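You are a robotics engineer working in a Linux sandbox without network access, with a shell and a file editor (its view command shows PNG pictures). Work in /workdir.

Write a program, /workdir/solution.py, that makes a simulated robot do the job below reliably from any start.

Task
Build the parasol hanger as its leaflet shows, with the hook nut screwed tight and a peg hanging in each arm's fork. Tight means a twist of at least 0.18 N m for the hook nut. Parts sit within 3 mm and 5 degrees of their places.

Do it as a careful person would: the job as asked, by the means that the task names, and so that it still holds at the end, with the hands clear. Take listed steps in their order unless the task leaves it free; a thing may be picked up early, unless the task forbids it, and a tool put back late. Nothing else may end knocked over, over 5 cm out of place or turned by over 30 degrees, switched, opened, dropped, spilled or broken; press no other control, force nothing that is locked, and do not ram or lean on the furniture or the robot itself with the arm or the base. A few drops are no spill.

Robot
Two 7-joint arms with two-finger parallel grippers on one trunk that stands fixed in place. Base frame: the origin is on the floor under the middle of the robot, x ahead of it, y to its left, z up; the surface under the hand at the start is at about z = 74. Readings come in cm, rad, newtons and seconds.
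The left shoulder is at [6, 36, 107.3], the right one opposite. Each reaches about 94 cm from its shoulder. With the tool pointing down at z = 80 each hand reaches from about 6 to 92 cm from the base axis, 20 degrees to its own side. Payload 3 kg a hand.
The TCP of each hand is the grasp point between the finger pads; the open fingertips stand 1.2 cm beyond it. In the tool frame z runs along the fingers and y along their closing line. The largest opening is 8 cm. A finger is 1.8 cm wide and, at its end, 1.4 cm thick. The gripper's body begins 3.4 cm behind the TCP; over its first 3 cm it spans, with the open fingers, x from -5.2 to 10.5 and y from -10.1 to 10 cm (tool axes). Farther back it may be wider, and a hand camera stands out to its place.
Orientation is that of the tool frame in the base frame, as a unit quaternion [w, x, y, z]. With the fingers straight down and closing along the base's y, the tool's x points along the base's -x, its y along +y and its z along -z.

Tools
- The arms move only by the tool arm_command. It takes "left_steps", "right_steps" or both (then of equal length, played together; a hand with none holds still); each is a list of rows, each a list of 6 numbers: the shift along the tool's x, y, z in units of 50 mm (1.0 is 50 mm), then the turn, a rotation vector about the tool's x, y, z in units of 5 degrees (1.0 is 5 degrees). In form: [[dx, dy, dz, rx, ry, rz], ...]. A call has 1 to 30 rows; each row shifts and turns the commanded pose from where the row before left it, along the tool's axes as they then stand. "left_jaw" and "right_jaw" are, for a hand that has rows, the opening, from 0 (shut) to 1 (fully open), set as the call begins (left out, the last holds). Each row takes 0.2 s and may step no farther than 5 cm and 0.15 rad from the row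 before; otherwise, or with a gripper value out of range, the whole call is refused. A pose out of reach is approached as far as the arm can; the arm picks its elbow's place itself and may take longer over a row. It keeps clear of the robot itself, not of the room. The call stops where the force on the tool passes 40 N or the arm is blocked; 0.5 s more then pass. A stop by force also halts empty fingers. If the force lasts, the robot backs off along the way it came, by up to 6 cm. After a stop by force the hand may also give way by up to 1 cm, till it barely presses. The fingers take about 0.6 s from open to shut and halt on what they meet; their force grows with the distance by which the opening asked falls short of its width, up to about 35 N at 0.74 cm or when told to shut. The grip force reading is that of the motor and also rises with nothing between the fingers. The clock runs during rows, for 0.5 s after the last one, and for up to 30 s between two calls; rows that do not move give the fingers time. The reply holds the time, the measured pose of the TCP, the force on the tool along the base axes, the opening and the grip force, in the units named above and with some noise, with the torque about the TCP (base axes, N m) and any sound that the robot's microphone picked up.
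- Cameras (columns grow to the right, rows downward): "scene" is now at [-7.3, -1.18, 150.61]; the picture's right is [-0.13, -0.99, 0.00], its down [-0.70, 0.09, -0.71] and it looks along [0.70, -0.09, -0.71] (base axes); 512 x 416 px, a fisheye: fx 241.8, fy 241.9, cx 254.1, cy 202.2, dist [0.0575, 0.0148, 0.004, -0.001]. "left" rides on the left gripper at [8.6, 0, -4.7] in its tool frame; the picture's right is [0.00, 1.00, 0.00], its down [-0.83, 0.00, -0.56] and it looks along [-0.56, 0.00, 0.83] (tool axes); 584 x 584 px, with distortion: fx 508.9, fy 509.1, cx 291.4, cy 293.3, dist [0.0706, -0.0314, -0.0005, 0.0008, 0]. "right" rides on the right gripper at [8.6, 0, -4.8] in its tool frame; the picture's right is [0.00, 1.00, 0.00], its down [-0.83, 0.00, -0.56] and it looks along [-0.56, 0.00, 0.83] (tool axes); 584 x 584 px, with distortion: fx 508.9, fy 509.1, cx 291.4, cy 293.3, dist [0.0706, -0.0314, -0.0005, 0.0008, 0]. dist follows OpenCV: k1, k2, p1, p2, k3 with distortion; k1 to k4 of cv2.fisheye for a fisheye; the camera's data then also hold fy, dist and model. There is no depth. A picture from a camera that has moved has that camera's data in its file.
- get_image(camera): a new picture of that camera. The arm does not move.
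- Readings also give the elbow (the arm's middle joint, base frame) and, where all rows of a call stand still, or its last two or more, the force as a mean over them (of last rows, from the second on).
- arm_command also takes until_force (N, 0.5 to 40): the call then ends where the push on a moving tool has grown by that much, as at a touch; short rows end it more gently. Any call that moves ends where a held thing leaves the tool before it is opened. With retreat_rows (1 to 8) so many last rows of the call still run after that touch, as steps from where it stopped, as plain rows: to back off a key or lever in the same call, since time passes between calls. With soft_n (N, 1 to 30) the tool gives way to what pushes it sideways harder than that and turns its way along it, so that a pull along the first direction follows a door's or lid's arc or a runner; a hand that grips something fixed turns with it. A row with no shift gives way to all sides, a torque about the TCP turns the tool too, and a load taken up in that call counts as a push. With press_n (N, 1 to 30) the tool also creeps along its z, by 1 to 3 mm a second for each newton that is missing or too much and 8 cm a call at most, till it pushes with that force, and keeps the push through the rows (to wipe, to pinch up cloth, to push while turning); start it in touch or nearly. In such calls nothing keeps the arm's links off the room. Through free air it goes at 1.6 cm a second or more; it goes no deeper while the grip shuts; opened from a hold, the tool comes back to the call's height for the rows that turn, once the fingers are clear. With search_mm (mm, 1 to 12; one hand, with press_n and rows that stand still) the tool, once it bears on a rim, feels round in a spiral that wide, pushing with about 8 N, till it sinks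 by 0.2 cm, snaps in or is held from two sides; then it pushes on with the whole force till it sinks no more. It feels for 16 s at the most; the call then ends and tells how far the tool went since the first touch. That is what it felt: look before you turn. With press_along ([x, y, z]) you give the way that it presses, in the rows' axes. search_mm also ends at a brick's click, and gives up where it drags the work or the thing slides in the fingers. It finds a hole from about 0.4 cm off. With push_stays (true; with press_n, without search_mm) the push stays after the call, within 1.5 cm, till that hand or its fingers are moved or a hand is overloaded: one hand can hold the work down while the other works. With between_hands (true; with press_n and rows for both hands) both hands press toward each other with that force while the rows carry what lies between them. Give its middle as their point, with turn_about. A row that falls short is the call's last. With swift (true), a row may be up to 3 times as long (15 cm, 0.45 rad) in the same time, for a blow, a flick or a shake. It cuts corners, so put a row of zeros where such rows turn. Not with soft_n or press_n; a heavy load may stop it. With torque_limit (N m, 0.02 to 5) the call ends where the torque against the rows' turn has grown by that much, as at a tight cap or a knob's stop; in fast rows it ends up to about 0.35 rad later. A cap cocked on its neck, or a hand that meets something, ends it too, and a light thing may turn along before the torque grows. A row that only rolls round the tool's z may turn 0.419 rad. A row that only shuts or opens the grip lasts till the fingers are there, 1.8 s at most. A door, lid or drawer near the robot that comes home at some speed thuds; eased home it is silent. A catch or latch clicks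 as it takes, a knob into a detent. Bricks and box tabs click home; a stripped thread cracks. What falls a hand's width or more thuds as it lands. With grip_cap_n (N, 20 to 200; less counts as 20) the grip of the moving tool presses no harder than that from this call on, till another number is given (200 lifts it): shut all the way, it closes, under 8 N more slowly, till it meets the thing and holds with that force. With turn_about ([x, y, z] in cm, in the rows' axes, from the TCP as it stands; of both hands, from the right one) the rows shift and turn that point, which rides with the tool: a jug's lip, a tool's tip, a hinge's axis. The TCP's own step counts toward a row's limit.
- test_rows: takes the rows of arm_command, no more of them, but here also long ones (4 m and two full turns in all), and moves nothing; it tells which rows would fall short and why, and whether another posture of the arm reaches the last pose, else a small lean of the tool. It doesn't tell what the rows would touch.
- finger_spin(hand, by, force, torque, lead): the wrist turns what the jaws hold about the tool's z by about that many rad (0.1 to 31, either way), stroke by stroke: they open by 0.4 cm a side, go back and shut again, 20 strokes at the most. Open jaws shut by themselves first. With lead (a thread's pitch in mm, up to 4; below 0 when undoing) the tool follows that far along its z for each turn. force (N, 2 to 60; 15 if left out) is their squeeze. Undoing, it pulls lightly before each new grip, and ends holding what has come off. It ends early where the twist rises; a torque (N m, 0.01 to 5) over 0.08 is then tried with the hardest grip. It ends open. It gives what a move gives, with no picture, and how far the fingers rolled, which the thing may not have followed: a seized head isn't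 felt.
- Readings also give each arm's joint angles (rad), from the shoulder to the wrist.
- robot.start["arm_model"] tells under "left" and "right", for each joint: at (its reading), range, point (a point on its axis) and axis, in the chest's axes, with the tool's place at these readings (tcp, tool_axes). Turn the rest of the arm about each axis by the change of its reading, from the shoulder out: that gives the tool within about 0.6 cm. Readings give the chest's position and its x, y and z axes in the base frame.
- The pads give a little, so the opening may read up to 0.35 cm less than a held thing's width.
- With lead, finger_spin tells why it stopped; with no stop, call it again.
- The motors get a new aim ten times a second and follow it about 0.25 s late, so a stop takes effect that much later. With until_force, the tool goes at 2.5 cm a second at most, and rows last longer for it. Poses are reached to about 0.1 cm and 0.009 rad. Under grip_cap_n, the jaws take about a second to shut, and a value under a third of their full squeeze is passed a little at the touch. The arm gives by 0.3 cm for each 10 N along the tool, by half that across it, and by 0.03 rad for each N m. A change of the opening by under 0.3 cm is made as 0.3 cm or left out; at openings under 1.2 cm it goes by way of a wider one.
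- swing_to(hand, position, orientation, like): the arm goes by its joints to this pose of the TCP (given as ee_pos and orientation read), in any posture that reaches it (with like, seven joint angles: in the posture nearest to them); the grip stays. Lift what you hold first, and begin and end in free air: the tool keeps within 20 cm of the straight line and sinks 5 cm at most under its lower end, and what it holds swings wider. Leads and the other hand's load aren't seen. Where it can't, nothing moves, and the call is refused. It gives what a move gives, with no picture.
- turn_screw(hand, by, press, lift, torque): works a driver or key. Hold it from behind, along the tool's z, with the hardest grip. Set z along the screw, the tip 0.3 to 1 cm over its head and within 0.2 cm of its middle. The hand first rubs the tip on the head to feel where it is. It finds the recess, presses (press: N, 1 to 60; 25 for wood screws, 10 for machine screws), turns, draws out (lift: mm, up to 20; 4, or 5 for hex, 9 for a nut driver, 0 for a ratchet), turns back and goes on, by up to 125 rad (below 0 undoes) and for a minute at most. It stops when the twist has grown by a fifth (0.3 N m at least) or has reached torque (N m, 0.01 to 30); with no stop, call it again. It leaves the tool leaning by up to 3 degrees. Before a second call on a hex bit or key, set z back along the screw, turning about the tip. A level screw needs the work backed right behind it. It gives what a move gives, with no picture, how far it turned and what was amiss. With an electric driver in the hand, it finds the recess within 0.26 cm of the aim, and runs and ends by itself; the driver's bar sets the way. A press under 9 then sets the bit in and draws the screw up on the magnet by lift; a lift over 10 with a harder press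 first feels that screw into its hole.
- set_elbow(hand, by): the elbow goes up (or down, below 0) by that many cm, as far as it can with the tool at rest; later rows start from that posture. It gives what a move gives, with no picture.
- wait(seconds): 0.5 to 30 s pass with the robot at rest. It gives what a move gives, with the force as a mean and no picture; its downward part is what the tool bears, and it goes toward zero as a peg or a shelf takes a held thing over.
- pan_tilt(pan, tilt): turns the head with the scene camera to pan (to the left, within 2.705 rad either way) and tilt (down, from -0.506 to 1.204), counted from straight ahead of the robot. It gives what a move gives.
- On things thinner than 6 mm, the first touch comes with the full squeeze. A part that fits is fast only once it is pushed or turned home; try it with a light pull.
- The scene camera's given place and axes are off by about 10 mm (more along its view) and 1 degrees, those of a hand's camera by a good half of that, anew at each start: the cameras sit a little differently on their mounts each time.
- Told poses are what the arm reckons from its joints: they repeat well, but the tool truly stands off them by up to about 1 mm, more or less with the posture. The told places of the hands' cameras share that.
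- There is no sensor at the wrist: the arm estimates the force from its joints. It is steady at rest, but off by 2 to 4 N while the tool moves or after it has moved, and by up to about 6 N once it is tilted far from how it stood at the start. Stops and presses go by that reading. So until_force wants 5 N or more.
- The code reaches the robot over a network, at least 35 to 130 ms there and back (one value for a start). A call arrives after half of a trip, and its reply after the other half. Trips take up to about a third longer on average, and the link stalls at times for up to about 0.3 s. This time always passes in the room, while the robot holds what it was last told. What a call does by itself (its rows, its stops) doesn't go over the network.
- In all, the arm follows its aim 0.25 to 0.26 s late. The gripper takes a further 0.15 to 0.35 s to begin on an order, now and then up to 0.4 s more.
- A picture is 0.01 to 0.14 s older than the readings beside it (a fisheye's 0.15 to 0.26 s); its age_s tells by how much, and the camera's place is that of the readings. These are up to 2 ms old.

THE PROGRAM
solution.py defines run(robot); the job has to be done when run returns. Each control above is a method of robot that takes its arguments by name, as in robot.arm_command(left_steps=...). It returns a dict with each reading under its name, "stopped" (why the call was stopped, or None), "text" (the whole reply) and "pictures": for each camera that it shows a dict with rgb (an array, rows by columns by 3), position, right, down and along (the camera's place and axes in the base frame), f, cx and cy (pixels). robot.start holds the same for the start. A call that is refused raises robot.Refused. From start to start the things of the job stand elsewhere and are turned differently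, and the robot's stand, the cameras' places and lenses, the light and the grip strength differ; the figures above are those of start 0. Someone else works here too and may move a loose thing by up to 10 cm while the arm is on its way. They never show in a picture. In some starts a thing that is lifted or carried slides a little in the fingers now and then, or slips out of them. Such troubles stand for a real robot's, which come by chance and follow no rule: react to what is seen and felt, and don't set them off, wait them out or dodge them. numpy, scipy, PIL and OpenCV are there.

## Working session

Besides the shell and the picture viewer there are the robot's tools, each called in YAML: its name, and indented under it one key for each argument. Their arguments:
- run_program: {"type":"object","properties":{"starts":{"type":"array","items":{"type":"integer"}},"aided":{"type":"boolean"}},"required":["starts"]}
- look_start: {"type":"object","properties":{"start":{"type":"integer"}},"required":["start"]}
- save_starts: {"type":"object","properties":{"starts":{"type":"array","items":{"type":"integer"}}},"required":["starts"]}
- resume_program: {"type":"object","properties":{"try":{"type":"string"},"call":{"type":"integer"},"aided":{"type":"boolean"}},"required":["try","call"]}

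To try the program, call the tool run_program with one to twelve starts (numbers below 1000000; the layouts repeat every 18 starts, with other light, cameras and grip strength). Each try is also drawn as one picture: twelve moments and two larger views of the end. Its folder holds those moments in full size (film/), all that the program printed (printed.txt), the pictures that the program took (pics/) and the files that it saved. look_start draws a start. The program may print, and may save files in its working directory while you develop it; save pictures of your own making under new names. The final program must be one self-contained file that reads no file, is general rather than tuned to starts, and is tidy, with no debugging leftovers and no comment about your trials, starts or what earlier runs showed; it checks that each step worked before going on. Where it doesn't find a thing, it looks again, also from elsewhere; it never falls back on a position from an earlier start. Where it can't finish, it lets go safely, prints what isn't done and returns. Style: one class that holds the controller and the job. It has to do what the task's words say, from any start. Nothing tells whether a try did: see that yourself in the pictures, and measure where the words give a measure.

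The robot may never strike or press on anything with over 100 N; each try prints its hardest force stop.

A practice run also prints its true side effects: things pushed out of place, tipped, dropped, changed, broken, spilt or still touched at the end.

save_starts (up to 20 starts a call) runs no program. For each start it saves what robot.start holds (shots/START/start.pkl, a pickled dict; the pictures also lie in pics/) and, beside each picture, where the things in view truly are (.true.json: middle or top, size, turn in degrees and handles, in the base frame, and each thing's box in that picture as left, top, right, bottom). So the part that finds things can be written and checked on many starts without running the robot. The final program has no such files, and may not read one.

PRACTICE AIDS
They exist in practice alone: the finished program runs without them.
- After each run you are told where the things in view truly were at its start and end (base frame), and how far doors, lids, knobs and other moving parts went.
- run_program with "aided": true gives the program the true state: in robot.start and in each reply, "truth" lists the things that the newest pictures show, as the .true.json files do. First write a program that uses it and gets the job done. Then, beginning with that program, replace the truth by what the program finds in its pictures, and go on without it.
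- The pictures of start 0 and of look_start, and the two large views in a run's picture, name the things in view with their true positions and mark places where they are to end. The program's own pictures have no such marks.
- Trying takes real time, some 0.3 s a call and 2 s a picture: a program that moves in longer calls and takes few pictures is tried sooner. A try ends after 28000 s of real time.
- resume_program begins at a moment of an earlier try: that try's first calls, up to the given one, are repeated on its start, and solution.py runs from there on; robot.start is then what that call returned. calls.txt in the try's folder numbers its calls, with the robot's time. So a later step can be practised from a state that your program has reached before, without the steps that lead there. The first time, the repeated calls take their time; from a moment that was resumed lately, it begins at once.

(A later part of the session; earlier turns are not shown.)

```bash
cd /workdir; sed -n 1,470p src/60_builder.py
```

```text
# ---------------------------------------------------------------- the controller and the job

STEPS = ("post", "hub", "arm", "disc", "nut", "peg")    # the leaflet's order
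SURVEY = ((44, 42, 0), (80, 42, 180), (80, 14, 180), (61, 14, -90), (44, 14, 0))    # x, y to the hand's side, heading
SURVEY_SHIFTS = ((0, 0), (-4, -5), (2, 6), (-9, 2))
SURVEY_HEIGHT = 52
LIFT = [shift(z=3.5), shift(z=7)]
HOVER = shift(z=1)
EXIT_LENGTHS = (1, 2, 4, 6, 8, 10.5, 13, 16, 19, 22.5, 26)
EMPTY = 0.2    # fingers that shut to less than this hold nothing
NUT_TWIST = 0.45    # N m: well above what counts as tight, and well below what turns the foot
NUT_LEAD = 0.0625    # for each half turn
NUT_LAG = 10    # degrees by which the fingers run ahead of a nut that resists
SETBACK = 4    # what each earlier failure adds to the cost of a plan
PATIENCE = 30    # rounds of work without a newly seated part before the job is given up


def camera_pose(picture):
    return frame(picture["position"], np.column_stack([picture["right"], picture["down"], picture["along"]]))


def overhead(x, y, z, angle):
    """The pose of a camera that looks straight down."""
    return frame((x, y, z), turn(Z, angle)[:3, :3] @ np.column_stack([Y, X, -Z]))


def agrees(result, thing):
    """Whether a fit shows a thing about where it is thought to be."""
    return (result.support > thing.kind.proof and apart(result.pose, thing.pose)[0] < 1.5
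            and angle_between(result.pose[:3, 2], thing.pose[:3, 2]) < 15)


def refutes(result, thing):
    """Whether a fit shows that a thing is not where the camera would have to see it."""
    return result.count > 100 and result.support < 0.6 * thing.kind.proof


class HangerBuilder:
    """Keeps a model of the table, plans each part's way to its seat and moves the two arms."""

    def __init__(self, robot):
        self.robot = robot
        self.kinds = make_kinds()
        self.things = []
        self.numbers = iter(range(10 ** 6))
        self.goal, self.failed = np.eye(4), []    # the end of the latest route, and those after which something went wrong
        self.used_spots = []
        self.missed = []    # where things lay that the fingers missed
        self.surveys = 0
        self.cleared = 0    # the survey after which the way was last cleared
        self.bumped = False    # whether a hand has met something since the last survey
        self.table = 74.0
        self.bare = self.off_holders = np.zeros(GROUND.shape[:2])
        start = robot.start
        chest = frame(start["chest position"], np.transpose(start["chest axes"]))
        self.hands = []
        for name, side in (("left", 1), ("right", -1)):
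            limb = make_limb(start["arm_model"][name], chest)
            mount = inv(limb.tool) @ camera_pose(start["pictures"][name])
            self.hands.append(Record(name=name, side=side, limb=limb, told=mount, mount=mount, held=None, aim=np.eye(4),
                                     rest=shift(28, 50 * side, 116) @ turn(Y, 180)))
        self.read(start)

    # ------------------------------------------------------------ moving

    def read(self, reply):
        """Takes in the readings, and what stopped the call.

        A hand's aim is its commanded pose, which the hand follows but for a little sticking.
        """
        self.stop = reply.get("stopped") or ""
        for hand in self.hands:
            w, *xyz = reply[hand.name + "_orientation"]
            hand.pose = frame(reply[hand.name + "_ee_pos"], Rotation.from_quat([*xyz, w]).as_matrix())
            hand.joints = np.array(reply[hand.name + "_joint angles"])
            hand.width = reply[hand.name + "_gripper_width"]
            hand.twist = reply[hand.name + "_ft_torque"][2]
            if self.stop or not close(hand.aim, hand.pose, 2, 8):
                hand.aim = hand.pose
            if hand.held:
                hand.held.pose = hand.pose @ inv(hand.grip.pose)
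        for hand in self.hands:
            if hand.held and hand.width < EMPTY:
                thing, hand.held = hand.held, None
                self.lose(thing, f"slipped out of the {hand.name} hand")
            if hand.held and hand.width < hand.grip.width - 0.45:
                hand.grip.width = hand.width
                raise RuntimeError(f"the {hand.held.kind.name} is slipping in the {hand.name} hand")

    def lose(self, thing, how):
        thing.lost = True
        raise RuntimeError(f"the {thing.kind.name} {how}")

    def bump(self, hand, when):
        self.bumped = True
        raise RuntimeError(f"the {hand.name} arm was stopped {when}")

    def follow(self, hand, poses, **options):
        """Goes through tool poses, a row for each, and tells whether the hand got to the last."""
        rows = []
        for pose in poses:
            step = inv(hand.aim) @ pose
            row = np.round([*(step[:3, 3] / 5), *(np.degrees(rotvec_of(step)) / 5)], 3)
            hand.aim = hand.aim @ shift(*(5 * row[:3])) @ twist(np.radians(5 * row[3:]))
            rows.append(row.tolist())
        self.read(self.robot.arm_command(**{hand.name + "_steps": rows}, **options))
        return not self.stop and close(hand.pose, poses[-1], 0.6, 3)

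    def move(self, hand, goal, step=4.0, **options):
        """Goes straight to a tool pose, by rows of about that step, and tells whether the hand got there."""
        distance, angle = apart(hand.aim, goal)
        count = min(int(max(distance / step, angle / 7)) + 1, 30)
        return self.follow(hand, [blend(hand.aim, goal, (k + 1) / count) for k in range(count)], **options)

    def set_jaws(self, hand, opening):
        self.move(hand, hand.aim, **{hand.name + "_jaw": opening / 8})

    def swing(self, hand, joints):
        """Takes an arm's joints straight to those angles.

        The robot finds a way of its own for each call, so the calls are kept short. Rows stand in for one that it refuses.
        """
        count = int(np.max(np.abs(joints - hand.joints) / ([0.8] * 6 + [0.7 if hand.held else 4]))) + 1
        for line in np.split(np.linspace(hand.joints, joints, 30 * count + 1)[1:], count):
            tools = forward(hand.limb, line)[0]
            *xyz, w = Rotation.from_matrix(tools[-1, :3, :3]).as_quat()
            try:
                reply = self.robot.swing_to(hand=hand.name, position=list(tools[-1, :3, 3]), orientation=[w, *xyz], like=list(line[-1]))
            except self.robot.Refused:
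                arrived = self.follow(hand, tools, until_force=15)
            else:
                hand.aim = tools[-1]
                self.read(reply)
                arrived = not self.stop
            if not arrived:
                self.bump(hand, "on its way")

    def scene(self, without=(), extra=(), holder=HOLDER_HEIGHT):
        """The points that a hand has to keep clear of."""
        points = [apply(thing.pose, thing.kind.model.skin) for thing in self.things
                  if (thing.seat or not thing.lost) and not any(thing is other for other in without)]
        return Record(tree=cKDTree(np.vstack([[(0, 0, 0)], *points, *extra])), table=self.table, off_holders=self.off_holders, holder=holder)

    def surroundings(self, hand, thing, holder=HOLDER_HEIGHT):
        """The scene for a hand that handles a thing, with the other hand in it."""
        other = self.other(hand)
        return self.scene([thing], [apply(other.pose, hand_points(other.width))], holder)

    def exits(self, hand, scene, load, pose, joints):
        """A tool pose and those that lie clear of it, straight up or back along the fingers, with their postures."""
        def room(tool):
            return min(tool_room(scene, tool, hand.width), scene.tree.query(apply(tool, load), distance_upper_bound=3)[0].min() - 0.5)

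        least, ends = min(room(pose) - 0.05, 0), [(0, pose, joints)]
        for direction in [Z, -pose[:3, 2]][:1 + (pose[2, 2] > -0.995)]:
            tools = list(takewhile(lambda tool: room(tool) > least, (shift(*(length * direction)) @ pose for length in EXIT_LENGTHS)))
            if len(tools) > 2:
                angles, reached = solve_joints(hand.limb, np.array(tools[2::2]), [joints] * len(tools[2::2]), 20)
                ends += compress(zip(EXIT_LENGTHS[2::2], tools[2::2], angles), np.cumprod(reached))
        return ends

    def route(self, hand, goal, margin):
        """The shortest route to a tool pose that keeps a margin: a straight way out, a swing and a straight way in."""
        scene = self.surroundings(hand, hand.held)
        load = apply(inv(hand.grip.pose), hand.held.kind.model.skin[::2]) if hand.held else np.array([(0, 0, -2)])
        outs = self.exits(hand, scene, load, hand.pose, hand.joints)
        for swings in ((0,), (-0.8, -1.6), (0.8, 1.6)):
            (posture,), (cost,) = postures(hand.limb, [goal], swings)
            pairs = product(outs, self.exits(hand, scene, load, goal, posture) if np.isfinite(cost) else [])
            for (_, out, first), (_, into, last) in sorted(pairs, key=lambda pair: pair[0][0] + pair[1][0]):
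                if swing_room(scene, hand.limb, first, last, hand.width, load, margin) > margin:
                    return out, into, last
        return None

    def travel(self, hand, goal):
        """Takes a hand and its load to a tool pose, clear of everything; by way of the open air if it has to."""
        self.goal, route = goal, self.route(hand, goal, 2)
        if not route:
            open_air = shift(45, 25 * hand.side, self.table + 45) @ turn(Y, 180)
            self.take_route(hand, open_air, self.route(hand, open_air, 2) or self.route(hand, open_air, 0.5))
        self.take_route(hand, goal, route or self.route(hand, goal, 2) or self.route(hand, goal, 0.8))

    def take_route(self, hand, goal, route):
        if not route:
            raise RuntimeError(f"no clear route for the {hand.name} hand")
        out, into, joints = route
        if apart(hand.pose, out)[0] > 1 and not self.move(hand, out):
            self.bump(hand, "as it drew back")
        self.swing(hand, joints)
        length = apart(into, goal)[0]
        if (length > 5 and not self.move(hand, blend(goal, into, 4 / length), 2.5)
                or length > 1 and not self.move(hand, goal, 0.5, until_force=10)):
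            self.move(hand, into)
            self.bump(hand, "on its way in")

    def other(self, hand):
        return self.hands[hand is self.hands[0]]

    def park(self, hand):
        if apart(hand.pose, hand.rest)[0] > 2:
            self.travel(hand, hand.rest)

    # ------------------------------------------------------------ seeing

    def look(self, hand):
        self.read(self.robot.wait(seconds=0.5))
        picture = self.robot.get_image(camera=hand.name)["pictures"][hand.name]
        hand.pose = camera_pose(picture) @ inv(hand.told)
        camera = hand.pose @ hand.mount
        view = make_view(picture, camera, [(finger_model(each.width), inv(camera) @ each.pose)
                                           for each in self.hands if each is hand or each.held])
        view.hand, view.tool = hand, hand.pose
        return view

    def look_down(self, hand, x, y, angles, height=SURVEY_HEIGHT):
        """A view from above a place, at the first of those headings that the arm can take."""
        self.park(self.other(hand))
        tools = [overhead(x, y, self.table + height, angle) @ inv(hand.mount) for angle in angles]
        for tool, cost in zip(tools, postures(hand.limb, tools)[1]):
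            if np.isfinite(cost):
                self.travel(hand, tool)
                return [self.look(hand)]
        return []

    def remount(self, hand, mount, views):
        hand.mount = mount
        for view in views:
            if view.hand is hand:
                view.camera, view.hidden = view.tool @ mount, [(model, inv(mount)) for model, _ in view.hidden]

    def survey(self):
        """Views of the whole table, each time from other places."""
        dx, dy = SURVEY_SHIFTS[self.surveys % len(SURVEY_SHIFTS)]
        self.surveys, self.bumped = self.surveys + 1, False
        for hand in self.hands:
            self.set_jaws(hand, 8)
        return [view for hand in self.hands for x, y, angle in SURVEY
                for view in self.look_down(hand, x + dx, (y + dy) * hand.side - 3, [angle * hand.side + k for k in (0, 45, -45)])]

    def calibrate(self):
        """Surveys the table and finds how the cameras truly sit: by the finger pads, then by the foot."""
        views = self.survey()
        foot = self.kinds["foot"]
        guesses = search(views, Record(**{**vars(foot), "proof": 0.1}), foot.rests, 1, self.table, [])
        if not guesses:
            raise RuntimeError("the foot is nowhere to be seen")
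        x, y, _ = guesses[0][:3, 3]
        for hand in self.hands[::-1]:
            views += self.look_down(hand, x - 4, y + 4 * hand.side, [90 * hand.side, 0], 42)
            self.set_jaws(hand, 4)
            view = self.look(hand)
            view.camera, view.hidden = hand.told, []
            self.remount(hand, inv(pad_offset(view, hand.width).pose) @ hand.told, views)
            self.set_jaws(hand, 8)
        sightings = []
        for view in views:
            if angle_between(guesses[0][:3, 3] - view.camera[:3, 3], view.camera[:3, 2]) < 32:
                result = fit([view], foot.model, guesses[0], (1.5, 1.5, 1, 0.5, 0.5, 5), reach=24)
                if result.support > 0.4:
                    sightings.append((view, apply(inv(view.camera), result.pose[:3, 3]), result.covariance[:3, :3]))

        def mounts(state):
            return {hand.name: twist(rotvec, (PAD_CORNER[0], 0, PAD_CORNER[2])) @ hand.mount
                    for hand, rotvec in zip(self.hands, state[3:].reshape(2, 3))}

        def misfit(state):
            mount = mounts(state)
            return np.concatenate([state[3:] / 0.01] + [
                np.linalg.cholesky(inv(spread + 0.04 ** 2 * np.eye(3))).T @ (apply(view.tool @ mount[view.hand.name], seen) - state[:3])
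                for view, seen, spread in sightings])

        state = least_squares(misfit, np.r_[guesses[0][:3, 3], np.zeros(6)], loss="soft_l1", f_scale=2).x
        for hand, mount in zip(self.hands, mounts(state).values()):
            self.remount(hand, mount, views)
        self.table = state[2]
        return views

    def of_kind(self, name, seated=None):
        return [thing for thing in self.things if thing.kind.name == name and seated in (None, thing.seat is not None)]

    def grounded(self, kind, pose, way=-Z):
        """A measured pose, slid along a way onto the table if it comes nearer to it than any holder would let it."""
        gap = apply(pose, kind.model.corners)[:, 2].min() - self.table
        return shift(*(-gap * way / min(way[2], -0.5))) @ pose if gap < 0.42 else pose

    def seen(self, thing, views):
        """Whether views show a thing where it is thought to be."""
        results = (self.measure(thing, view, (0.4, 0.4, 0.4, 2, 2, 4))
                   for view in best_views(views, apply(thing.pose, thing.kind.model.middle), 4))
        return any(result.count > 30 and agrees(result, thing) for result in results)

    def find_foot(self, foot, views):
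        """Follows the foot, with all that stands on it, to where views show it."""
        for pose in search(views, foot.kind, foot.kind.rests, 1, self.table, []):
            self.put(foot, min((pose @ turn(Z, angle) for angle in (0, 90, 180, 270)), key=lambda twin: apart(twin, foot.pose)[1]))
            foot.lost = False

    def check_hanger(self, views):
        """Marks as lost the parts that have left their seats, and no others."""
        for name in STEPS:
            for thing in self.of_kind(name, True):
                thing.lost = thing.seat.parent.lost or (thing.lost or name in ("arm", "peg")) and not self.seen(thing, views)

    def take_stock(self, views):
        """Checks the hanger against views of the table and finds all loose things anew.

        A part that is missed in its seat stays on the list until it turns up elsewhere. It counts as
        lost, but for every third time: what is nowhere else may be in its seat after all.
        """
        self.things = [thing for thing in self.things if thing.seat or thing.kind.name not in STEPS]
        for foot in self.of_kind("foot"):
            self.find_foot(foot, views)
        self.check_hanger(views)
        missed = [thing for thing in self.things if thing.lost]
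        self.things = [thing for thing in self.things if not thing.lost]
        for kind in self.kinds.values():
            for rests in (kind.rests, kind.fallen):
                missing = kind.count - len(self.of_kind(kind.name))
                if missing and kind.name == "leaflet":
                    poses = [find_leaflet(views, kind.model, self.table)]
                else:
                    poses = search(views, kind, rests, missing, self.table, self.things) if missing and rests else []
                self.things += [Record(kind=kind, pose=self.grounded(kind, pose), seat=None, lost=False, misses=0,
                                       number=next(self.numbers))
                                for pose in poses if pose is not None]
        self.bare = bare_ground(views, self.table, self.things)
        self.off_holders = holder_distance(self.bare, self.table, self.things)
        for thing in missed:
            if len(self.of_kind(thing.kind.name)) < thing.kind.count:
                self.things.append(thing)
                thing.misses += 1
                thing.lost = thing.misses % 3 > 0

    def models(self, without):
        return [(thing.kind.model, thing.pose) for thing in self.things if thing is not without and not thing.lost]

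    def put(self, thing, pose):
        """Notes a thing's new pose, and those of the parts that sit in it."""
        thing.pose = pose
        for part in self.things:
            if part.seat and part.seat.parent is thing:
                self.put(part, pose @ part.seat.offset)

    def measure(self, thing, view, spread, twins=()):
        """Fits a thing in a view, from where it is thought to be and from look-alike poses."""
        model, others = thing.kind.model, self.models(thing)
        expected = fit([view], model, thing.pose, spread, others, reach=14)
        expected.merit += 0.6
        best = best_of([expected] + [fit([view], model, guess, spread, others) for twin in [np.eye(4), *twins]
                                     for guess in alignments(view, model, thing.pose @ twin, others, 1.5)])
        if best.support > 1.3 * thing.kind.proof:
            return best
        guesses = [best.pose] + [thing.pose @ turn(Z, angle) for angle in thing.kind.spins]
        return best_of([best] + [fit([view], model, guess, spread, others, reach=14) for guess in guesses])

    def track(self, parent, view):
        """Follows a part of the hanger as it gives a little, in a view that may hide much of it."""
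        result = self.measure(parent, view, (0.3, 0.3, 0.1, 1, 1, 2))
        if refutes(result, parent):
            self.lose(parent, "is not where it was")
        if result.count > 60 and result.support > parent.kind.proof and close(result.pose, parent.pose, 0.6, 5):
            self.put(parent, result.pose)

    def measure_load(self, hand, view):
        """Finds how the held thing lies between the fingers, where it may have slid, swung or rolled.

        Returns the fit that it goes by, which is that of the expected pose where no other one convinces.
        """
        thing, grip, others = hand.held, hand.grip, self.models(hand.held)

        def fits(guesses):
            return [fit([view], thing.kind.model, guess, (0.3, 0.07, 0.3, 1, 6, 2), others, 18, hand.pose, grip.pose[:3, 3])
                    for guess in guesses]

        def swung(angles):
            return [hand.pose @ shift(dx, 0, dz) @ turn(Y, sign * angle) @ inv(grip.pose)
                    for (dx, dz), angle, sign in product(((0, 0), (-0.5, 0.3), (0.5, 0.3)), angles, (1, -1)) if angle or sign > 0]

        expected, *results = fits(swung((0, 6, 14, 24, 36)) + [hand.pose @ inv(grip.entry)])
        least = thing.kind.proof if expected.count >= 100 else 0.7
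        if expected.count >= 100 and all(result.support < 1.3 * least or result.count < 100 for result in [expected, *results]):
            far = fits(swung((48, 60, 72, 84)) + [thing.pose @ turn(Z, angle) for angle in (-40, -25, -12, 12, 25, 40)])
            results += [result for result in far if result.support > expected.support + 0.15]
        least = min(least, expected.support + 0.15) if refutes(expected, thing) else least
        results = [result for result in [expected, *results] if result.count >= 100 and result.support > least]
        if not results:
            return expected
        best = best_of(results)
        thing.pose, grip.pose = best.pose, inv(best.pose) @ hand.pose
        return best

    # ------------------------------------------------------------ planning

    def loose(self):
        return [thing for thing in self.things if thing.kind.name in STEPS and thing.seat is None]

    def seats(self, kind):
        """The free seats of a kind, each once for every pose in which the part may sit there."""
        taken = [thing.seat.key for thing in self.of_kind(kind.name, True)]
        return [Record(parent=parent, key=(parent.number, index), offset=offset, aside=kind.aside, cost=0.0, home=False, tries=0,
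                       way=[offsets[0] @ step @ inv(offsets[0]) for step in kind.way])
                for parent in self.of_kind(kind.parent) for index, offsets in enumerate(kind.seats)
                if (parent.number, index) not in taken for offset in offsets]

    def spots(self, thing, attitude, height=0.0):
        """Seats on the bare table for a thing in that attitude: near the hanger, but out of everything's way."""
        axis = self.of_kind("foot")[0].pose[:2, 3]
        model, points = thing.kind.model, self.scene([thing]).tree.data
        corners = apply(attitude, model.corners)
        centred = shift(*-apply(attitude, model.middle)[:2], height - corners[:, 2].min()) @ attitude
        regions = cv2.connectedComponents(np.uint8(self.bare > 1.5))[1]
        clear = np.minimum(self.bare * (regions == regions[cells_under(axis[None])]), distance_map(points))
        clear *= np.all([GROUND[..., 0] > 23] + [norm(GROUND - hand.rest[:2, 3], axis=2) > 24 for hand in self.hands], axis=0)
        elbow_room = distance_map(points[(points[:, 2] > self.table + 4) | (np.ptp(corners[:, 2]) > 4)])
        options = []
        for cell, angle in product(GROUND[::9, ::9][clear[::9, ::9] > 3], range(0, 360, 45)):
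            skin = apply(shift(*cell) @ turn(Z, angle) @ centred, model.skin[::5])
            if clear[cells_under(skin)].min() > 3 and norm(skin[:, :2] - axis, axis=1).min() > 23:
                cost = norm(cell - (axis[0] - 18, axis[1])) / 10 + max(12 - elbow_room[cells_under(skin)].min(), 0) / 2
                cost += sum(norm(cell - spot) < 8 for number, spot in self.used_spots if number == thing.number)
                options.append(Record(parent=Record(kind=None, pose=shift(*cell, self.table)), key=None,
                                      offset=turn(Z, angle) @ centred, way=LIFT, aside=0, cost=cost))
        return sorted(options, key=lambda option: option.cost)[:160:3]

    def stations(self, seat, grip):
        """The tool's poses at a seat and along its way."""
        poses = [seat.parent.pose @ offset @ seat.offset @ grip.pose for offset in [np.eye(4), *seat.way]]
        return poses + [shift(*(-seat.aside * unit(poses[-1][:2, 0]))) @ poses[-1]] if seat.aside else poses

    def setbacks(self, tool):
        """What it costs to try again from a tool pose with the fingers as they stood when something went wrong."""
        return SETBACK * sum(apart(tool, other)[0] < 1.5 and abs(tool[:3, 1] @ other[:3, 1]) > 0.94 for other in self.failed)

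    def picks(self, thing, grips, extra=(), without=(), holder=HOLDER_HEIGHT):
        """The hands and grips that can lift a thing past everything and the extra points, cheapest first."""
        if covered(thing, [other for other in self.loose() if other is not thing]):
            return []
        scene, skin = self.scene([thing, *without], extra, holder), thing.kind.model.skin[::3]
        least = min(scene.tree.query(apply(thing.pose, skin))[0].min() - 0.15, 0.3)
        grips = [grip for grip in grips if self.setbacks(LIFT[-1] @ thing.pose @ grip.entry) < 3 * SETBACK]
        grips = [grip for grip in grips if tool_room(scene, thing.pose @ grip.entry, grip.opening) > 0 and least < scene.tree.query(
            apply(thing.pose @ grip.entry @ inv(grip.pose), skin), distance_upper_bound=1)[0].min()]
        ways = [backed_off([offset @ thing.pose @ grip.entry for offset in [np.eye(4), *LIFT]]) for grip in grips]
        doubts = [self.setbacks(way[-3]) + 2 * SETBACK * meets_holder(scene, way[0], grip.opening) for grip, way in zip(grips, ways)]
        picks = [Record(thing=thing, hand=hand, grip=grip, doubt=doubt, cost=grip.cost + doubt + cost, passing=None)
                 for hand in self.hands if grips
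                 for grip, doubt, cost in zip(grips, doubts, way_costs(scene, hand.limb, ways, [grip.opening for grip in grips]))]
        return sorted((pick for pick in picks if np.isfinite(pick.cost)), key=lambda pick: pick.cost)

    def carrying_picks(self, thing):
        """Any ways to lift a thing: with skewed grips if there is no good one, and with bolder ones if there is none.

        Grips that have failed again and again, or that come down on a holder, are left out while there are others.
        """
        grips = thing.kind.grips + carrying_grips(thing)
        picks = self.picks(thing, grips)
        if not picks or picks[0].cost > 6:
            picks += self.picks(thing, carrying_grips(thing, SKEWS[1:]))
        if not picks:
            grips += carrying_grips(thing, ASIDES)
            picks = self.picks(thing, [Record(**{**vars(grip), "cost": grip.cost + 10}) for grip in grips], holder=HOLDER_BASE)
        least = min((pick.doubt for pick in picks), default=0)
        return sorted((pick for pick in picks if pick.doubt <= least + SETBACK), key=lambda pick: pick.cost)

    def slides(self, thing):
        """The shifts along the table that take a thing into the open past everything, the best first."""
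        points, skin = self.scene([thing]).tree.data, apply(thing.pose, thing.kind.model.skin[::3])
        floor = np.minimum(distance_map(points[points[:, 2] < self.table + 4]), self.off_holders)
        room = np.min([norm(GROUND - self.of_kind("foot")[0].pose[:2, 3], axis=2) - 15, distance_map(points), floor + 4], axis=0)
        room, gains = np.minimum(room, 9), []
```

```bash
cd /workdir; sed -n 470,940p src/60_builder.py
```

```text
        room, gains = np.minimum(room, 9), []
        for direction, length in product(level(20), (4, 8, 12)):
            gaps = [floor[cells_under(skin + step * direction)].min() for step in range(length + 1)]
            gain = np.mean(room[cells_under(skin + length * direction)] - room[cells_under(skin)]) - length / 20
            if gain > 0.5 and min(gaps) >= min(gaps[0], 0.6) and gaps[-1] > 0.6:
                gains.append((gain, length * direction))
        return [slide for _, slide in sorted(gains, key=lambda pair: -pair[0])]

    def touches(self, thing, scene):
        """The hands and tool poses in which the shut fingertips can bear on a thing, cheapest first."""
        skin, tools, costs = apply(thing.pose, thing.kind.model.skin), [], []
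        for point, yaw, roll, lean in product(tops(skin), range(0, 360, 15), (0, -20, 20), (0, -20, 20, 36, 52, 70, 85)):
            tool = turn(Z, yaw) @ turn(X, roll) @ turn(Y, 180 + lean)
            tips = apply(tool, finger_points(0))
            tips = tips[tips[:, 2] < tips[:, 2].min() + 0.25]
            tool = shift(*(point - (*tips[:, :2].mean(axis=0), tips[:, 2].min()))) @ tool
            if tool_room(scene, tool, 0) > 0:
                tools.append(tool)
                costs.append(abs(roll) / 10 + norm(point - skin.mean(axis=0)) / 2 + self.setbacks(HOVER @ tool))
        ways = [backed_off([tool, HOVER @ tool]) for tool in tools]
        touches = [Record(hand=hand, tool=tool, cost=cost) for hand in self.hands if tools
                   for tool, cost in zip(tools, costs + way_costs(scene, hand.limb, ways, [0] * len(ways))) if np.isfinite(cost)]
        return sorted(touches, key=lambda touch: touch.cost)

    def dragging_plan(self, thing):
        """A touch and a slide by which a thing on the table can be dragged into the open, or None."""
        scene = self.scene([thing], holder=HOLDER_BASE)
        in_holder = self.off_holders[cells_under(apply(thing.pose, [thing.kind.model.middle]))] == 0
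        touches = [] if in_holder else self.touches(thing, scene)[:60]
        for slide, hand in product(self.slides(thing), self.hands):
            options = [touch for touch in touches if touch.hand is hand]
            ways = [[shift(*(share * slide)) @ touch.tool for share in np.linspace(0, 1, 7)] for touch in options]
            if ways:
                ways = [backed_off(way + [HOVER @ way[-1]]) for way in ways]
                costs = [touch.cost for touch in options] + way_costs(scene, hand.limb, ways, [0] * len(ways))
                if np.isfinite(costs.min()):
                    return options[costs.argmin()], slide
        return None

    def trapped(self, thing):
        """Whether the parts that go in before a loose thing will make it hard to lift."""
        pose, ghosts = self.of_kind("foot")[0].pose, []
        for name in STEPS[:min(STEPS.index(thing.kind.name) + (thing.kind.name == "arm"), 3)]:
            kind = self.kinds[name]
            ghosts += [apply(pose @ offsets[0], kind.model.skin) for offsets in kind.seats]
            pose = pose @ kind.seats[0][0]
        distance = norm(thing.pose[:2, 3] - pose[:2, 3])
        if not ghosts or distance > 45:
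            return False
        gone = [other for other in self.of_kind("peg") if other.kind is thing.kind and norm(other.pose[:2, 3] - pose[:2, 3]) > distance]
        picks = self.picks(thing, thing.kind.grips if thing.pose[2, 2] > 0.8 else carrying_grips(thing), ghosts, gone)
        return not picks or picks[0].cost > (8 if thing.kind.name == "peg" else 3.5)

    def placing(self, thing, hand, grip, seats):
        """The costs of the seats for a thing that is held in this way."""
        ways = [backed_off(self.stations(seat, grip)) for seat in seats]
        if thing.kind.name == "nut" and seats[0].key:
            ways = [[turn(Z, -angle, seat.parent.pose[:3, 3]) @ way[0] for angle in (90, 140, 190, 140, 90, 45, 0, -10)] + way
                    for seat, way in zip(seats, ways)]
        costs = [seat.cost + self.setbacks(way[-3]) for seat, way in zip(seats, ways)]
        return costs + way_costs(self.scene([thing]), hand.limb, ways, [grip.opening] * len(ways))

    def direct_plan(self, picks, seats):
        """The cheapest of the picks that leads to one of the seats with the same hand, with that seat."""
        best, known = Record(cost=np.inf), {}
        for pick in sorted(picks, key=lambda pick: pick.cost):
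            if pick.cost > best.cost - 0.2 or not seats or len(known) * len(seats) > 3000:
                break
            key = (pick.hand.name, id(pick.grip))
            if key not in known:
                known[key] = self.placing(pick.thing, pick.hand, pick.grip, seats)
            costs = pick.cost + known[key]
            if costs.min() < best.cost:
                best = Record(**{**vars(pick), "cost": costs.min()}, seat=seats[costs.argmin()])
        return best if np.isfinite(best.cost) else None

    def passing_plan(self, picks, seats):
        """A way to bring a thing to one of the seats by passing it from hand to hand."""
        if not picks or not seats:
            return None
        thing, places = picks[0].thing, []
        for hand, grip in product(self.hands, thing.kind.grips):
            if any(pick.hand is not hand for pick in picks):
                costs = self.placing(thing, hand, grip, seats)
                places.append(Record(hand=hand, grip=grip, cost=grip.cost + costs.min(), seat=seats[costs.argmin()]))
        for pick, place in sorted(product(picks[:40], places), key=lambda pair: pair[0].cost + pair[1].cost):
            if pick.hand is not place.hand and np.isfinite(place.cost):
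                place.meeting = self.meeting(pick, place, self.scene([thing]))
                if place.meeting is not None:
                    return Record(**{**vars(pick), "passing": place}, seat=place.seat)
        return None

    def meeting(self, giver, taker, scene):
        """The pose in the air at which one hand can take a part from the other, or None."""
        skin = apply(giver.grip.pose, hand_points(giver.grip.opening))
        if min(hand_room(apply(inv(taker.grip.pose @ shift(z=-back)), skin), taker.grip.opening) for back in (0, 3, 6)) < 0.7:
            return None
        first, second = giver.grip.pose[:3, 2], taker.grip.pose[:3, 2]
        across = unit(second - first) * giver.hand.side
        ahead = unit(first + second + 0.01 * giver.grip.pose[:3, 0])
        level_frame = inv(frame(giver.grip.pose[:3, 3], np.column_stack([np.cross(ahead, across), across, -ahead])))
        poses = [shift(x, y, self.table + z) @ turn(Y, -roll) @ level_frame
                 for x, y, z, roll in product((36, 44, 52), (-10, 0, 10), (14, 22, 30, 38), (0, 30, 60))]
        costs = np.array([0.1 * pose[2, 3] + self.setbacks(pose @ giver.grip.pose) + self.setbacks(pose @ taker.grip.pose @ shift(z=-7))
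                          for pose in poses])
        for side in (giver, taker):
            ways = [[pose @ side.grip.pose @ shift(z=-back) for back in (0, 7, 14)] for pose in poses]
            costs += way_costs(scene, side.hand.limb, ways, [side.grip.opening] * len(ways))
        return poses[costs.argmin()] if np.isfinite(costs.min()) else None

    # ------------------------------------------------------------ handling

    def grasp(self, hand, thing, grip, offset):
        """Measures a thing, which may be in the other hand, from an offset before it, goes in and shuts the fingers on it."""
        kind, giver = thing.kind, self.other(hand)
        twins = kind.twins
        if giver.held:
            twins = [giver.grip.pose @ turn(Y, angle) @ inv(giver.grip.pose) for angle in (-45, -30, -15, 15, 30, 45)]
        self.set_jaws(hand, grip.opening)
        self.travel(hand, offset @ thing.pose @ grip.entry)
        view = self.look(hand)
        result = self.measure(thing, view, kind.spread, twins)
        if result.support < kind.proof * (0.5 if giver.held and close(result.pose, thing.pose, 1, 10) else 1):
            self.lose(thing, "is not where it was")
        planned = thing.pose @ grip.entry
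        thing.pose = self.grounded(kind, result.pose, unit(apply(result.pose, kind.model.middle) - view.camera[:3, 3]))
        if giver.held:
            giver.grip.pose = inv(thing.pose) @ giver.pose
        goal = thing.pose @ grip.entry
        if not close(planned, goal, 1.5, 10) or tool_room(self.surroundings(hand, thing, HOLDER_BASE), goal, grip.opening) < -0.3:
            raise RuntimeError(f"the {kind.name} needs another grip than was planned")
        self.move(hand, blend(goal, offset @ goal, 0.6))
        self.move(hand, goal, 0.5, until_force=8)
        if close(hand.pose, goal, 0.4, 3):
            self.set_jaws(hand, 0)
            if not self.stop and -0.42 < hand.width - grip.width < 0.32:
                hand.held, hand.grip, thing.lost = thing, Record(**vars(grip)), False
                return
            self.set_jaws(hand, grip.opening)
        self.move(hand, offset @ goal, 2.5)
        self.missed.append(thing.pose)
        self.lose(thing, "was missed by the fingers")

    def release(self, hand, offset):
        hand.held = None
        self.set_jaws(hand, hand.grip.opening)
        self.move(hand, offset @ hand.aim, 2.5)

    def fetch(self, plan, seats):
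        """Lifts a thing as planned and returns the hand that is to take it to one of the seats."""
        self.park(self.other(plan.hand))
        self.grasp(plan.hand, plan.thing, plan.grip, LIFT[-1])
        self.move(plan.hand, LIFT[-1] @ plan.hand.aim, 1.5)
        return self.hand_over(plan.hand, seats) if plan.passing else plan.hand

    def hand_over(self, hand, seats):
        """Passes the held thing to the other hand, in a grip that suits one of the seats."""
        thing, other = hand.held, self.other(hand)
        for _ in range(4):
            plan = hand.held and self.passing_plan([Record(thing=thing, hand=hand, grip=hand.grip, cost=0)], seats)
            if not plan:
                break
            taker = plan.passing
            self.park(other)
            self.travel(hand, taker.meeting @ hand.grip.pose)
            self.measure_load(hand, self.look(hand))
            if close(thing.pose, taker.meeting, 1, 6):
                self.attempt(self.grasp, other, thing, taker.grip, shift(*(-7 * (thing.pose @ taker.grip.pose)[:3, 2])))
            if other.held:
                self.release(hand, shift(*(-7 * hand.pose[:3, 2])))
                self.park(hand)
                return other
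        raise RuntimeError(f"the {thing.kind.name} cannot be passed to the other hand")

    def line_up(self, hand, seats):
        """Brings the held part before one of the seats, measures the two there and returns that seat."""
        thing = hand.held
        for _ in range(3):
            costs = self.placing(thing, hand, hand.grip, seats)
            if not np.isfinite(costs.min()):
                break
            seat = seats[costs.argmin()]
            self.travel(hand, self.stations(seat, hand.grip)[-1])
            view = self.look(hand)
            load = self.measure_load(hand, view)
            if seat.parent.kind:
                if refutes(load, thing):
                    break
                result = self.measure(seat.parent, view, (0.5, 0.5, 0.2, 1.5, 1.5, 3))
                if result.support < seat.parent.kind.proof:
                    self.lose(seat.parent, "is not where it was")
                self.put(seat.parent, result.pose)
                seat.axis = result.pose[:3, 3]
            if close(hand.pose, self.stations(seat, hand.grip)[-1], *((0.8, 5) if seat.key else (1.5, 10))):
                return seat
        raise RuntimeError(f"the {thing.kind.name} is held so that it cannot be put in")

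    def misplacement(self, thing, seat):
        """How far a part's nose lies off a seat, sideways and upward, and by how many degrees the part is turned."""
        home = seat.parent.pose @ seat.offset
        offset = apply(thing.pose, thing.kind.nose) - apply(home, thing.kind.nose)
        return norm(offset[:2]), offset[2], apart(thing.pose, home)[1]

    def caught(self, hand, seat):
        """Whether a new picture shows the held part's nose inside a seat."""
        view = self.look(hand)
        load = self.measure_load(hand, view)
        self.track(seat.parent, view)
        limits = (0.5, seat.way[0][2, 3] + 0.35, 9)
        return not refutes(load, hand.held) and np.all(np.less(self.misplacement(hand.held, seat), limits))

    def feel(self, hand):
        """Feels for the opening under the held part, and pushes the part into it."""
        self.follow(hand, [hand.aim] * 3, press_n=12, search_mm=4, press_along=(-hand.aim[2, :3]).tolist())
        hand.aim = hand.pose

    def insert(self, hand, seats):
        """Puts the held part into one of the seats; where it snags, draws it back and aims a little to the other side."""
        thing = hand.held
        for _ in range(4):
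            seat = self.line_up(hand, seats)
            _, *way = self.stations(seat, hand.grip)
            for station in way[-2::-1]:
                if not self.move(hand, station, 0.4, until_force=8):
                    break
            caught = self.caught(hand, seat)
            if not caught and thing.kind.name not in ("arm", "peg"):    # these would swing round in the fingers
                self.feel(hand)
                caught = self.caught(hand, seat)
            if caught:
                thing.seat = seat
                return self.finish(hand)
            miss = apply(inv(seat.parent.pose) @ thing.pose, thing.kind.nose) - apply(seat.offset, thing.kind.nose)
            seat.way = seat.way[:1] + [shift(*np.clip(-0.3 * miss[:2], -0.1, 0.1)) @ offset for offset in seat.way[1:]]
            for station in way[1:]:
                self.move(hand, station, 0.5)
        raise RuntimeError(f"the {thing.kind.name} does not go in")

    def push_home(self, hand):
        """Takes the held part the rest of the way into its seat."""
        thing, seat = hand.held, hand.held.seat
        if thing.kind.name == "peg":
            self.move(hand, self.stations(seat, hand.grip)[1], 0.2, until_force=8)
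        self.move(hand, shift(z=-self.misplacement(thing, seat)[1] - thing.kind.push) @ hand.pose, 0.25, until_force=8)
        if thing.kind.name != "peg" and self.misplacement(thing, seat)[1] > 0.3:
            self.feel(hand)

    def tighten(self, hand):
        """Screws the held nut down, half a turn at a stroke, until its twist stops the hand twice running."""
        nut, seat = hand.held, hand.held.seat
        self.move(hand, shift(z=-0.2) @ hand.aim, 0.1, until_force=7)
        hand.held, hand.grip.opening = None, 5.2
        start, axis, stops = hand.aim, nut.pose[:3, 3], 0

        def turned():
            return (heading(start[:3, 1]) - heading(hand.pose[:3, 1]) + 90) % 360 - 90

        def arc(last):
            angles = np.linspace(turned(), last, int(abs(last - turned()) / (2 if stops else 6.1)) + 2)[1:31]
            return [shift(z=-NUT_LEAD * angle / 180) @ turn(Z, -angle, axis) @ start for angle in angles]

        for _ in range(20):
            begun = turned()
            self.follow(hand, arc(180), torque_limit=NUT_TWIST)
            stops = stops + 1 if "torque" in self.stop else 0
            reached = turned() - NUT_LAG * (stops > 0)
            seat.offset = seat.offset @ turn(Z, begun - reached)
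            nut.pose = seat.parent.pose @ seat.offset
            self.set_jaws(hand, hand.grip.opening)
            if stops == 2:
                return
            if not stops:
                start = shift(*(seat.axis - start[:3, 3])[:2], -NUT_LEAD) @ turn(Z, 180 - reached, start[:3, 3]) @ start
                reached, axis = 0, seat.axis
            back = arc(reached)
            self.follow(hand, back)
            if not close(hand.pose, back[-1], 0.2, 2):
                hand.aim = hand.pose
                self.move(hand, back[-1])
            self.set_jaws(hand, 0)
            if abs(hand.width - hand.grip.width) > 0.4:
                break
        self.release(hand, LIFT[-1])
        raise RuntimeError("the nut does not come tight")

    def finish(self, hand):
        """Drives the held part, which has entered its seat, home, lets go of it and checks how it sits."""
        thing, seat = hand.held, hand.held.seat
        if thing.kind.name == "nut":
            self.tighten(hand)
        else:
            self.push_home(hand)
        self.release(hand, shift(z=5))
        view = self.look(hand)
        self.track(seat.parent, view)
        self.confirm(thing, view)
        sideways, upward, angle = self.misplacement(thing, seat)
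        seat.home = max(sideways, upward) < thing.kind.play[0] and angle < thing.kind.play[1]
        if thing.kind.name == "nut":
            seat.offset = shift(*seat.offset[:3, 3]) @ turn(Z, heading((inv(seat.parent.pose) @ thing.pose)[:3, 0]))

    def confirm(self, thing, view):
        """Checks that a part which the hand has just left has stayed."""
        result = self.measure(thing, view, (0.3, 0.3, 0.3, 3, 3, 8))
        if not agrees(result, thing):
            self.lose(thing, "did not stay where it was put")
        self.put(thing, self.grounded(thing.kind, result.pose))

    def set_down(self, hand, spots):
        thing, seat = hand.held, self.line_up(hand, spots)
        home = self.stations(seat, hand.grip)[0]
        self.move(hand, shift(z=1.5) @ home, 0.5, until_force=8)
        self.move(hand, shift(z=-0.1) @ home, 0.15, until_force=6)
        self.release(hand, LIFT[-1])
        self.used_spots.append((thing.number, seat.parent.pose[:2, 3]))
        self.confirm(thing, self.look(hand))

    def put_aside(self, hand):
        """Sets the held thing down on a bare spot: upright if it can, else lying, else just as it is held."""
        thing, grip = hand.held, hand.grip
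        if thing.seat:
            return self.release(hand, shift(z=5))
        self.park(self.other(hand))
        hanging = turn(Y, 180) @ inv(grip.pose)
        choices = [(np.eye(4), 0)] + [(way.pose, 0) for way in thing.kind.rests + thing.kind.fallen]
        for pose, height in choices + [(hanging, max(apply(hanging, thing.kind.model.corners)[:, 2].min() + 1.4, 0))]:
            spots = self.spots(thing, pose, height)
            if spots and np.isfinite(self.placing(thing, hand, grip, spots).min()):
                return self.set_down(hand, spots)
        raise RuntimeError(f"there is no place to put the {thing.kind.name} down")

    def drag(self, thing):
        """Slides a thing into the open under the shut fingertips, and tells whether there was a way to."""
        plan = self.dragging_plan(thing)
        if plan:
            touch, slide = plan
            self.park(self.other(touch.hand))
            self.set_jaws(touch.hand, 0)
            self.travel(touch.hand, HOVER @ touch.tool)
            thing.lost = True
            self.move(touch.hand, shift(z=-0.7) @ touch.tool, 0.1, until_force=6)
            self.move(touch.hand, shift(*slide) @ touch.hand.aim, 0.5, until_force=15)
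            self.move(touch.hand, HOVER @ HOVER @ touch.hand.aim, 1)
            self.park(touch.hand)
        return bool(plan)

    # ------------------------------------------------------------ the job

    def restage(self, picks):
        """Moves a thing by one of the picks to a bare spot, upright if it can, and tells whether it did."""
        if not picks:
            return False
        thing, grip = picks[0].thing, picks[0].grip
        for attitude in (np.eye(4), thing.pose, thing.pose @ grip.entry @ inv(grip.pose)):
            spots = self.spots(thing, attitude)
            plan = self.direct_plan(picks, spots) or self.passing_plan(picks, spots)
            if plan:
                self.set_down(self.fetch(plan, spots), spots)
                return True
        return False

    def make_room(self, things):
        """Moves one of some things to a bare spot, or else a loose neighbour, and tells whether it did."""
        wanted = cKDTree(np.vstack([apply(thing.pose, thing.kind.model.skin) for thing in things]))
        gaps = [(wanted.query(apply(thing.pose, thing.kind.model.skin))[0].min(), thing) for thing in self.loose()
                if thing.kind.name != "post" or things[0] is thing]
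        return any(self.restage(self.carrying_picks(thing)) for gap, thing in sorted(gaps, key=lambda pair: pair[0]) if gap < 10)

    def clear_way(self):
        """Moves aside the parts that the growing hanger would trap."""
        waiting = [thing for thing in self.loose() if self.trapped(thing)]
        for _ in range(len(waiting) + 3):
            options = [picks for picks in map(self.carrying_picks, waiting) if picks]
            if options:
                picks = min(options, key=lambda picks: picks[0].cost)
                waiting = [thing for thing in waiting if thing is not picks[0].thing]
                self.restage(picks)
            elif not waiting or not self.make_room(waiting):
                return

    def add(self, name):
        """Puts in one more part of a kind, or moves it or a neighbour so that this can be done."""
        kind, things = self.kinds[name], self.of_kind(name, False)
        seats = self.seats(kind)
        for seat in seats:
            seat.cost = sum(max(25 - apart(seat.parent.pose @ seat.offset, thing.pose)[0], 0) for thing in things) / 10
        plan = self.direct_plan([pick for thing in things for pick in self.picks(thing, kind.grips)], seats)
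        for thing in things:
            if not plan and (thing.pose[2, 2] < 0.8 or name == "post"):
                plan = self.passing_plan(self.carrying_picks(thing), seats)
        if plan:
            self.insert(self.fetch(plan, seats), seats)
        elif not self.make_room(things) and not any(map(self.drag, things)):
            self.failed = []
            self.lose(things[0], "cannot be taken where it seems to lie")

    def settle(self, thing):
        """Takes hold again of a part that is in its seat but not home."""
        thing.seat.tries += 1
        plan = self.direct_plan(self.picks(thing, thing.kind.grips), [thing.seat])
        if not plan:
            raise RuntimeError(f"the {thing.kind.name} cannot be taken hold of again")
        self.park(self.other(plan.hand))
        self.grasp(plan.hand, thing, plan.grip, LIFT[-1])
        self.finish(plan.hand)

    def wanting(self):
        """The kinds of parts that are not all in yet, in the leaflet's order."""
        return [name for name in STEPS if len(self.of_kind(name, True)) < self.kinds[name].count]

    def inspect(self):
        """Looks the finished hanger over and tells whether every part is still in its seat."""
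        x, y, _ = self.of_kind("foot")[0].pose[:3, 3]
        self.check_hanger([view for hand in self.hands for dx in (-9, 9)
                           for view in self.look_down(hand, x + dx, y + 9 * hand.side, [0, 90 * hand.side, 180])])
        return not any(thing.lost for thing in self.things)

    def work(self):
        """Does what is most urgent and tells whether the job is done."""
        self.read(self.robot.wait(seconds=0.5))
        wanting, laden = self.wanting(), [hand for hand in self.hands if hand.held]
        proud = [thing for thing in self.things if thing.seat and not thing.seat.home and thing.seat.tries < 2]
        awkward = [thing for thing in self.loose() if sum(apart(thing.pose, pose)[0] < 3 for pose in self.missed) > 2]
        if laden:
            self.put_aside(laden[0])
        elif not self.of_kind("foot"):
            self.take_stock(self.calibrate())
        elif self.bumped or any(thing.lost for thing in self.things):
            self.take_stock(self.survey())
        elif proud:
            self.settle(proud[0])
        elif awkward:
            self.missed = []
            self.drag(awkward[0])
        elif not wanting:
            return self.inspect()
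        elif not self.of_kind(wanting[0], False):
            self.take_stock(self.survey())
        else:
            if wanting[0] in ("post", "hub") or wanting[0] == "arm" and self.cleared < self.surveys:
                self.clear_way()
                self.cleared = self.surveys
            self.add(wanting[0])
        return False

    def attempt(self, action, *arguments):
        try:
            return action(*arguments)
        except (RuntimeError, self.robot.Refused) as mishap:
            print(f"Mishap: {mishap}")
            self.failed.append(self.goal)

    def build(self):
        """Works until the hanger is built or no headway is made, and leaves the hands empty and clear."""
        most, idle = 0, 0
        while idle < PATIENCE and not self.attempt(self.work):
            seated = sum(thing.seat is not None for thing in self.things)
            most, idle = max(most, seated), 0 if seated > most else idle + 1
        for hand in self.hands:
            if hand.held:
                self.attempt(self.put_aside, hand)
            self.attempt(self.park, hand)
        for name in STEPS:
            home = sum(thing.seat.home and not thing.lost for thing in self.of_kind(name, True))
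            if home < self.kinds[name].count:
                print(f"Not done: {home} of {self.kinds[name].count} of the part '{name}' known to be home")


def run(robot):
    HangerBuilder(robot).build()
```

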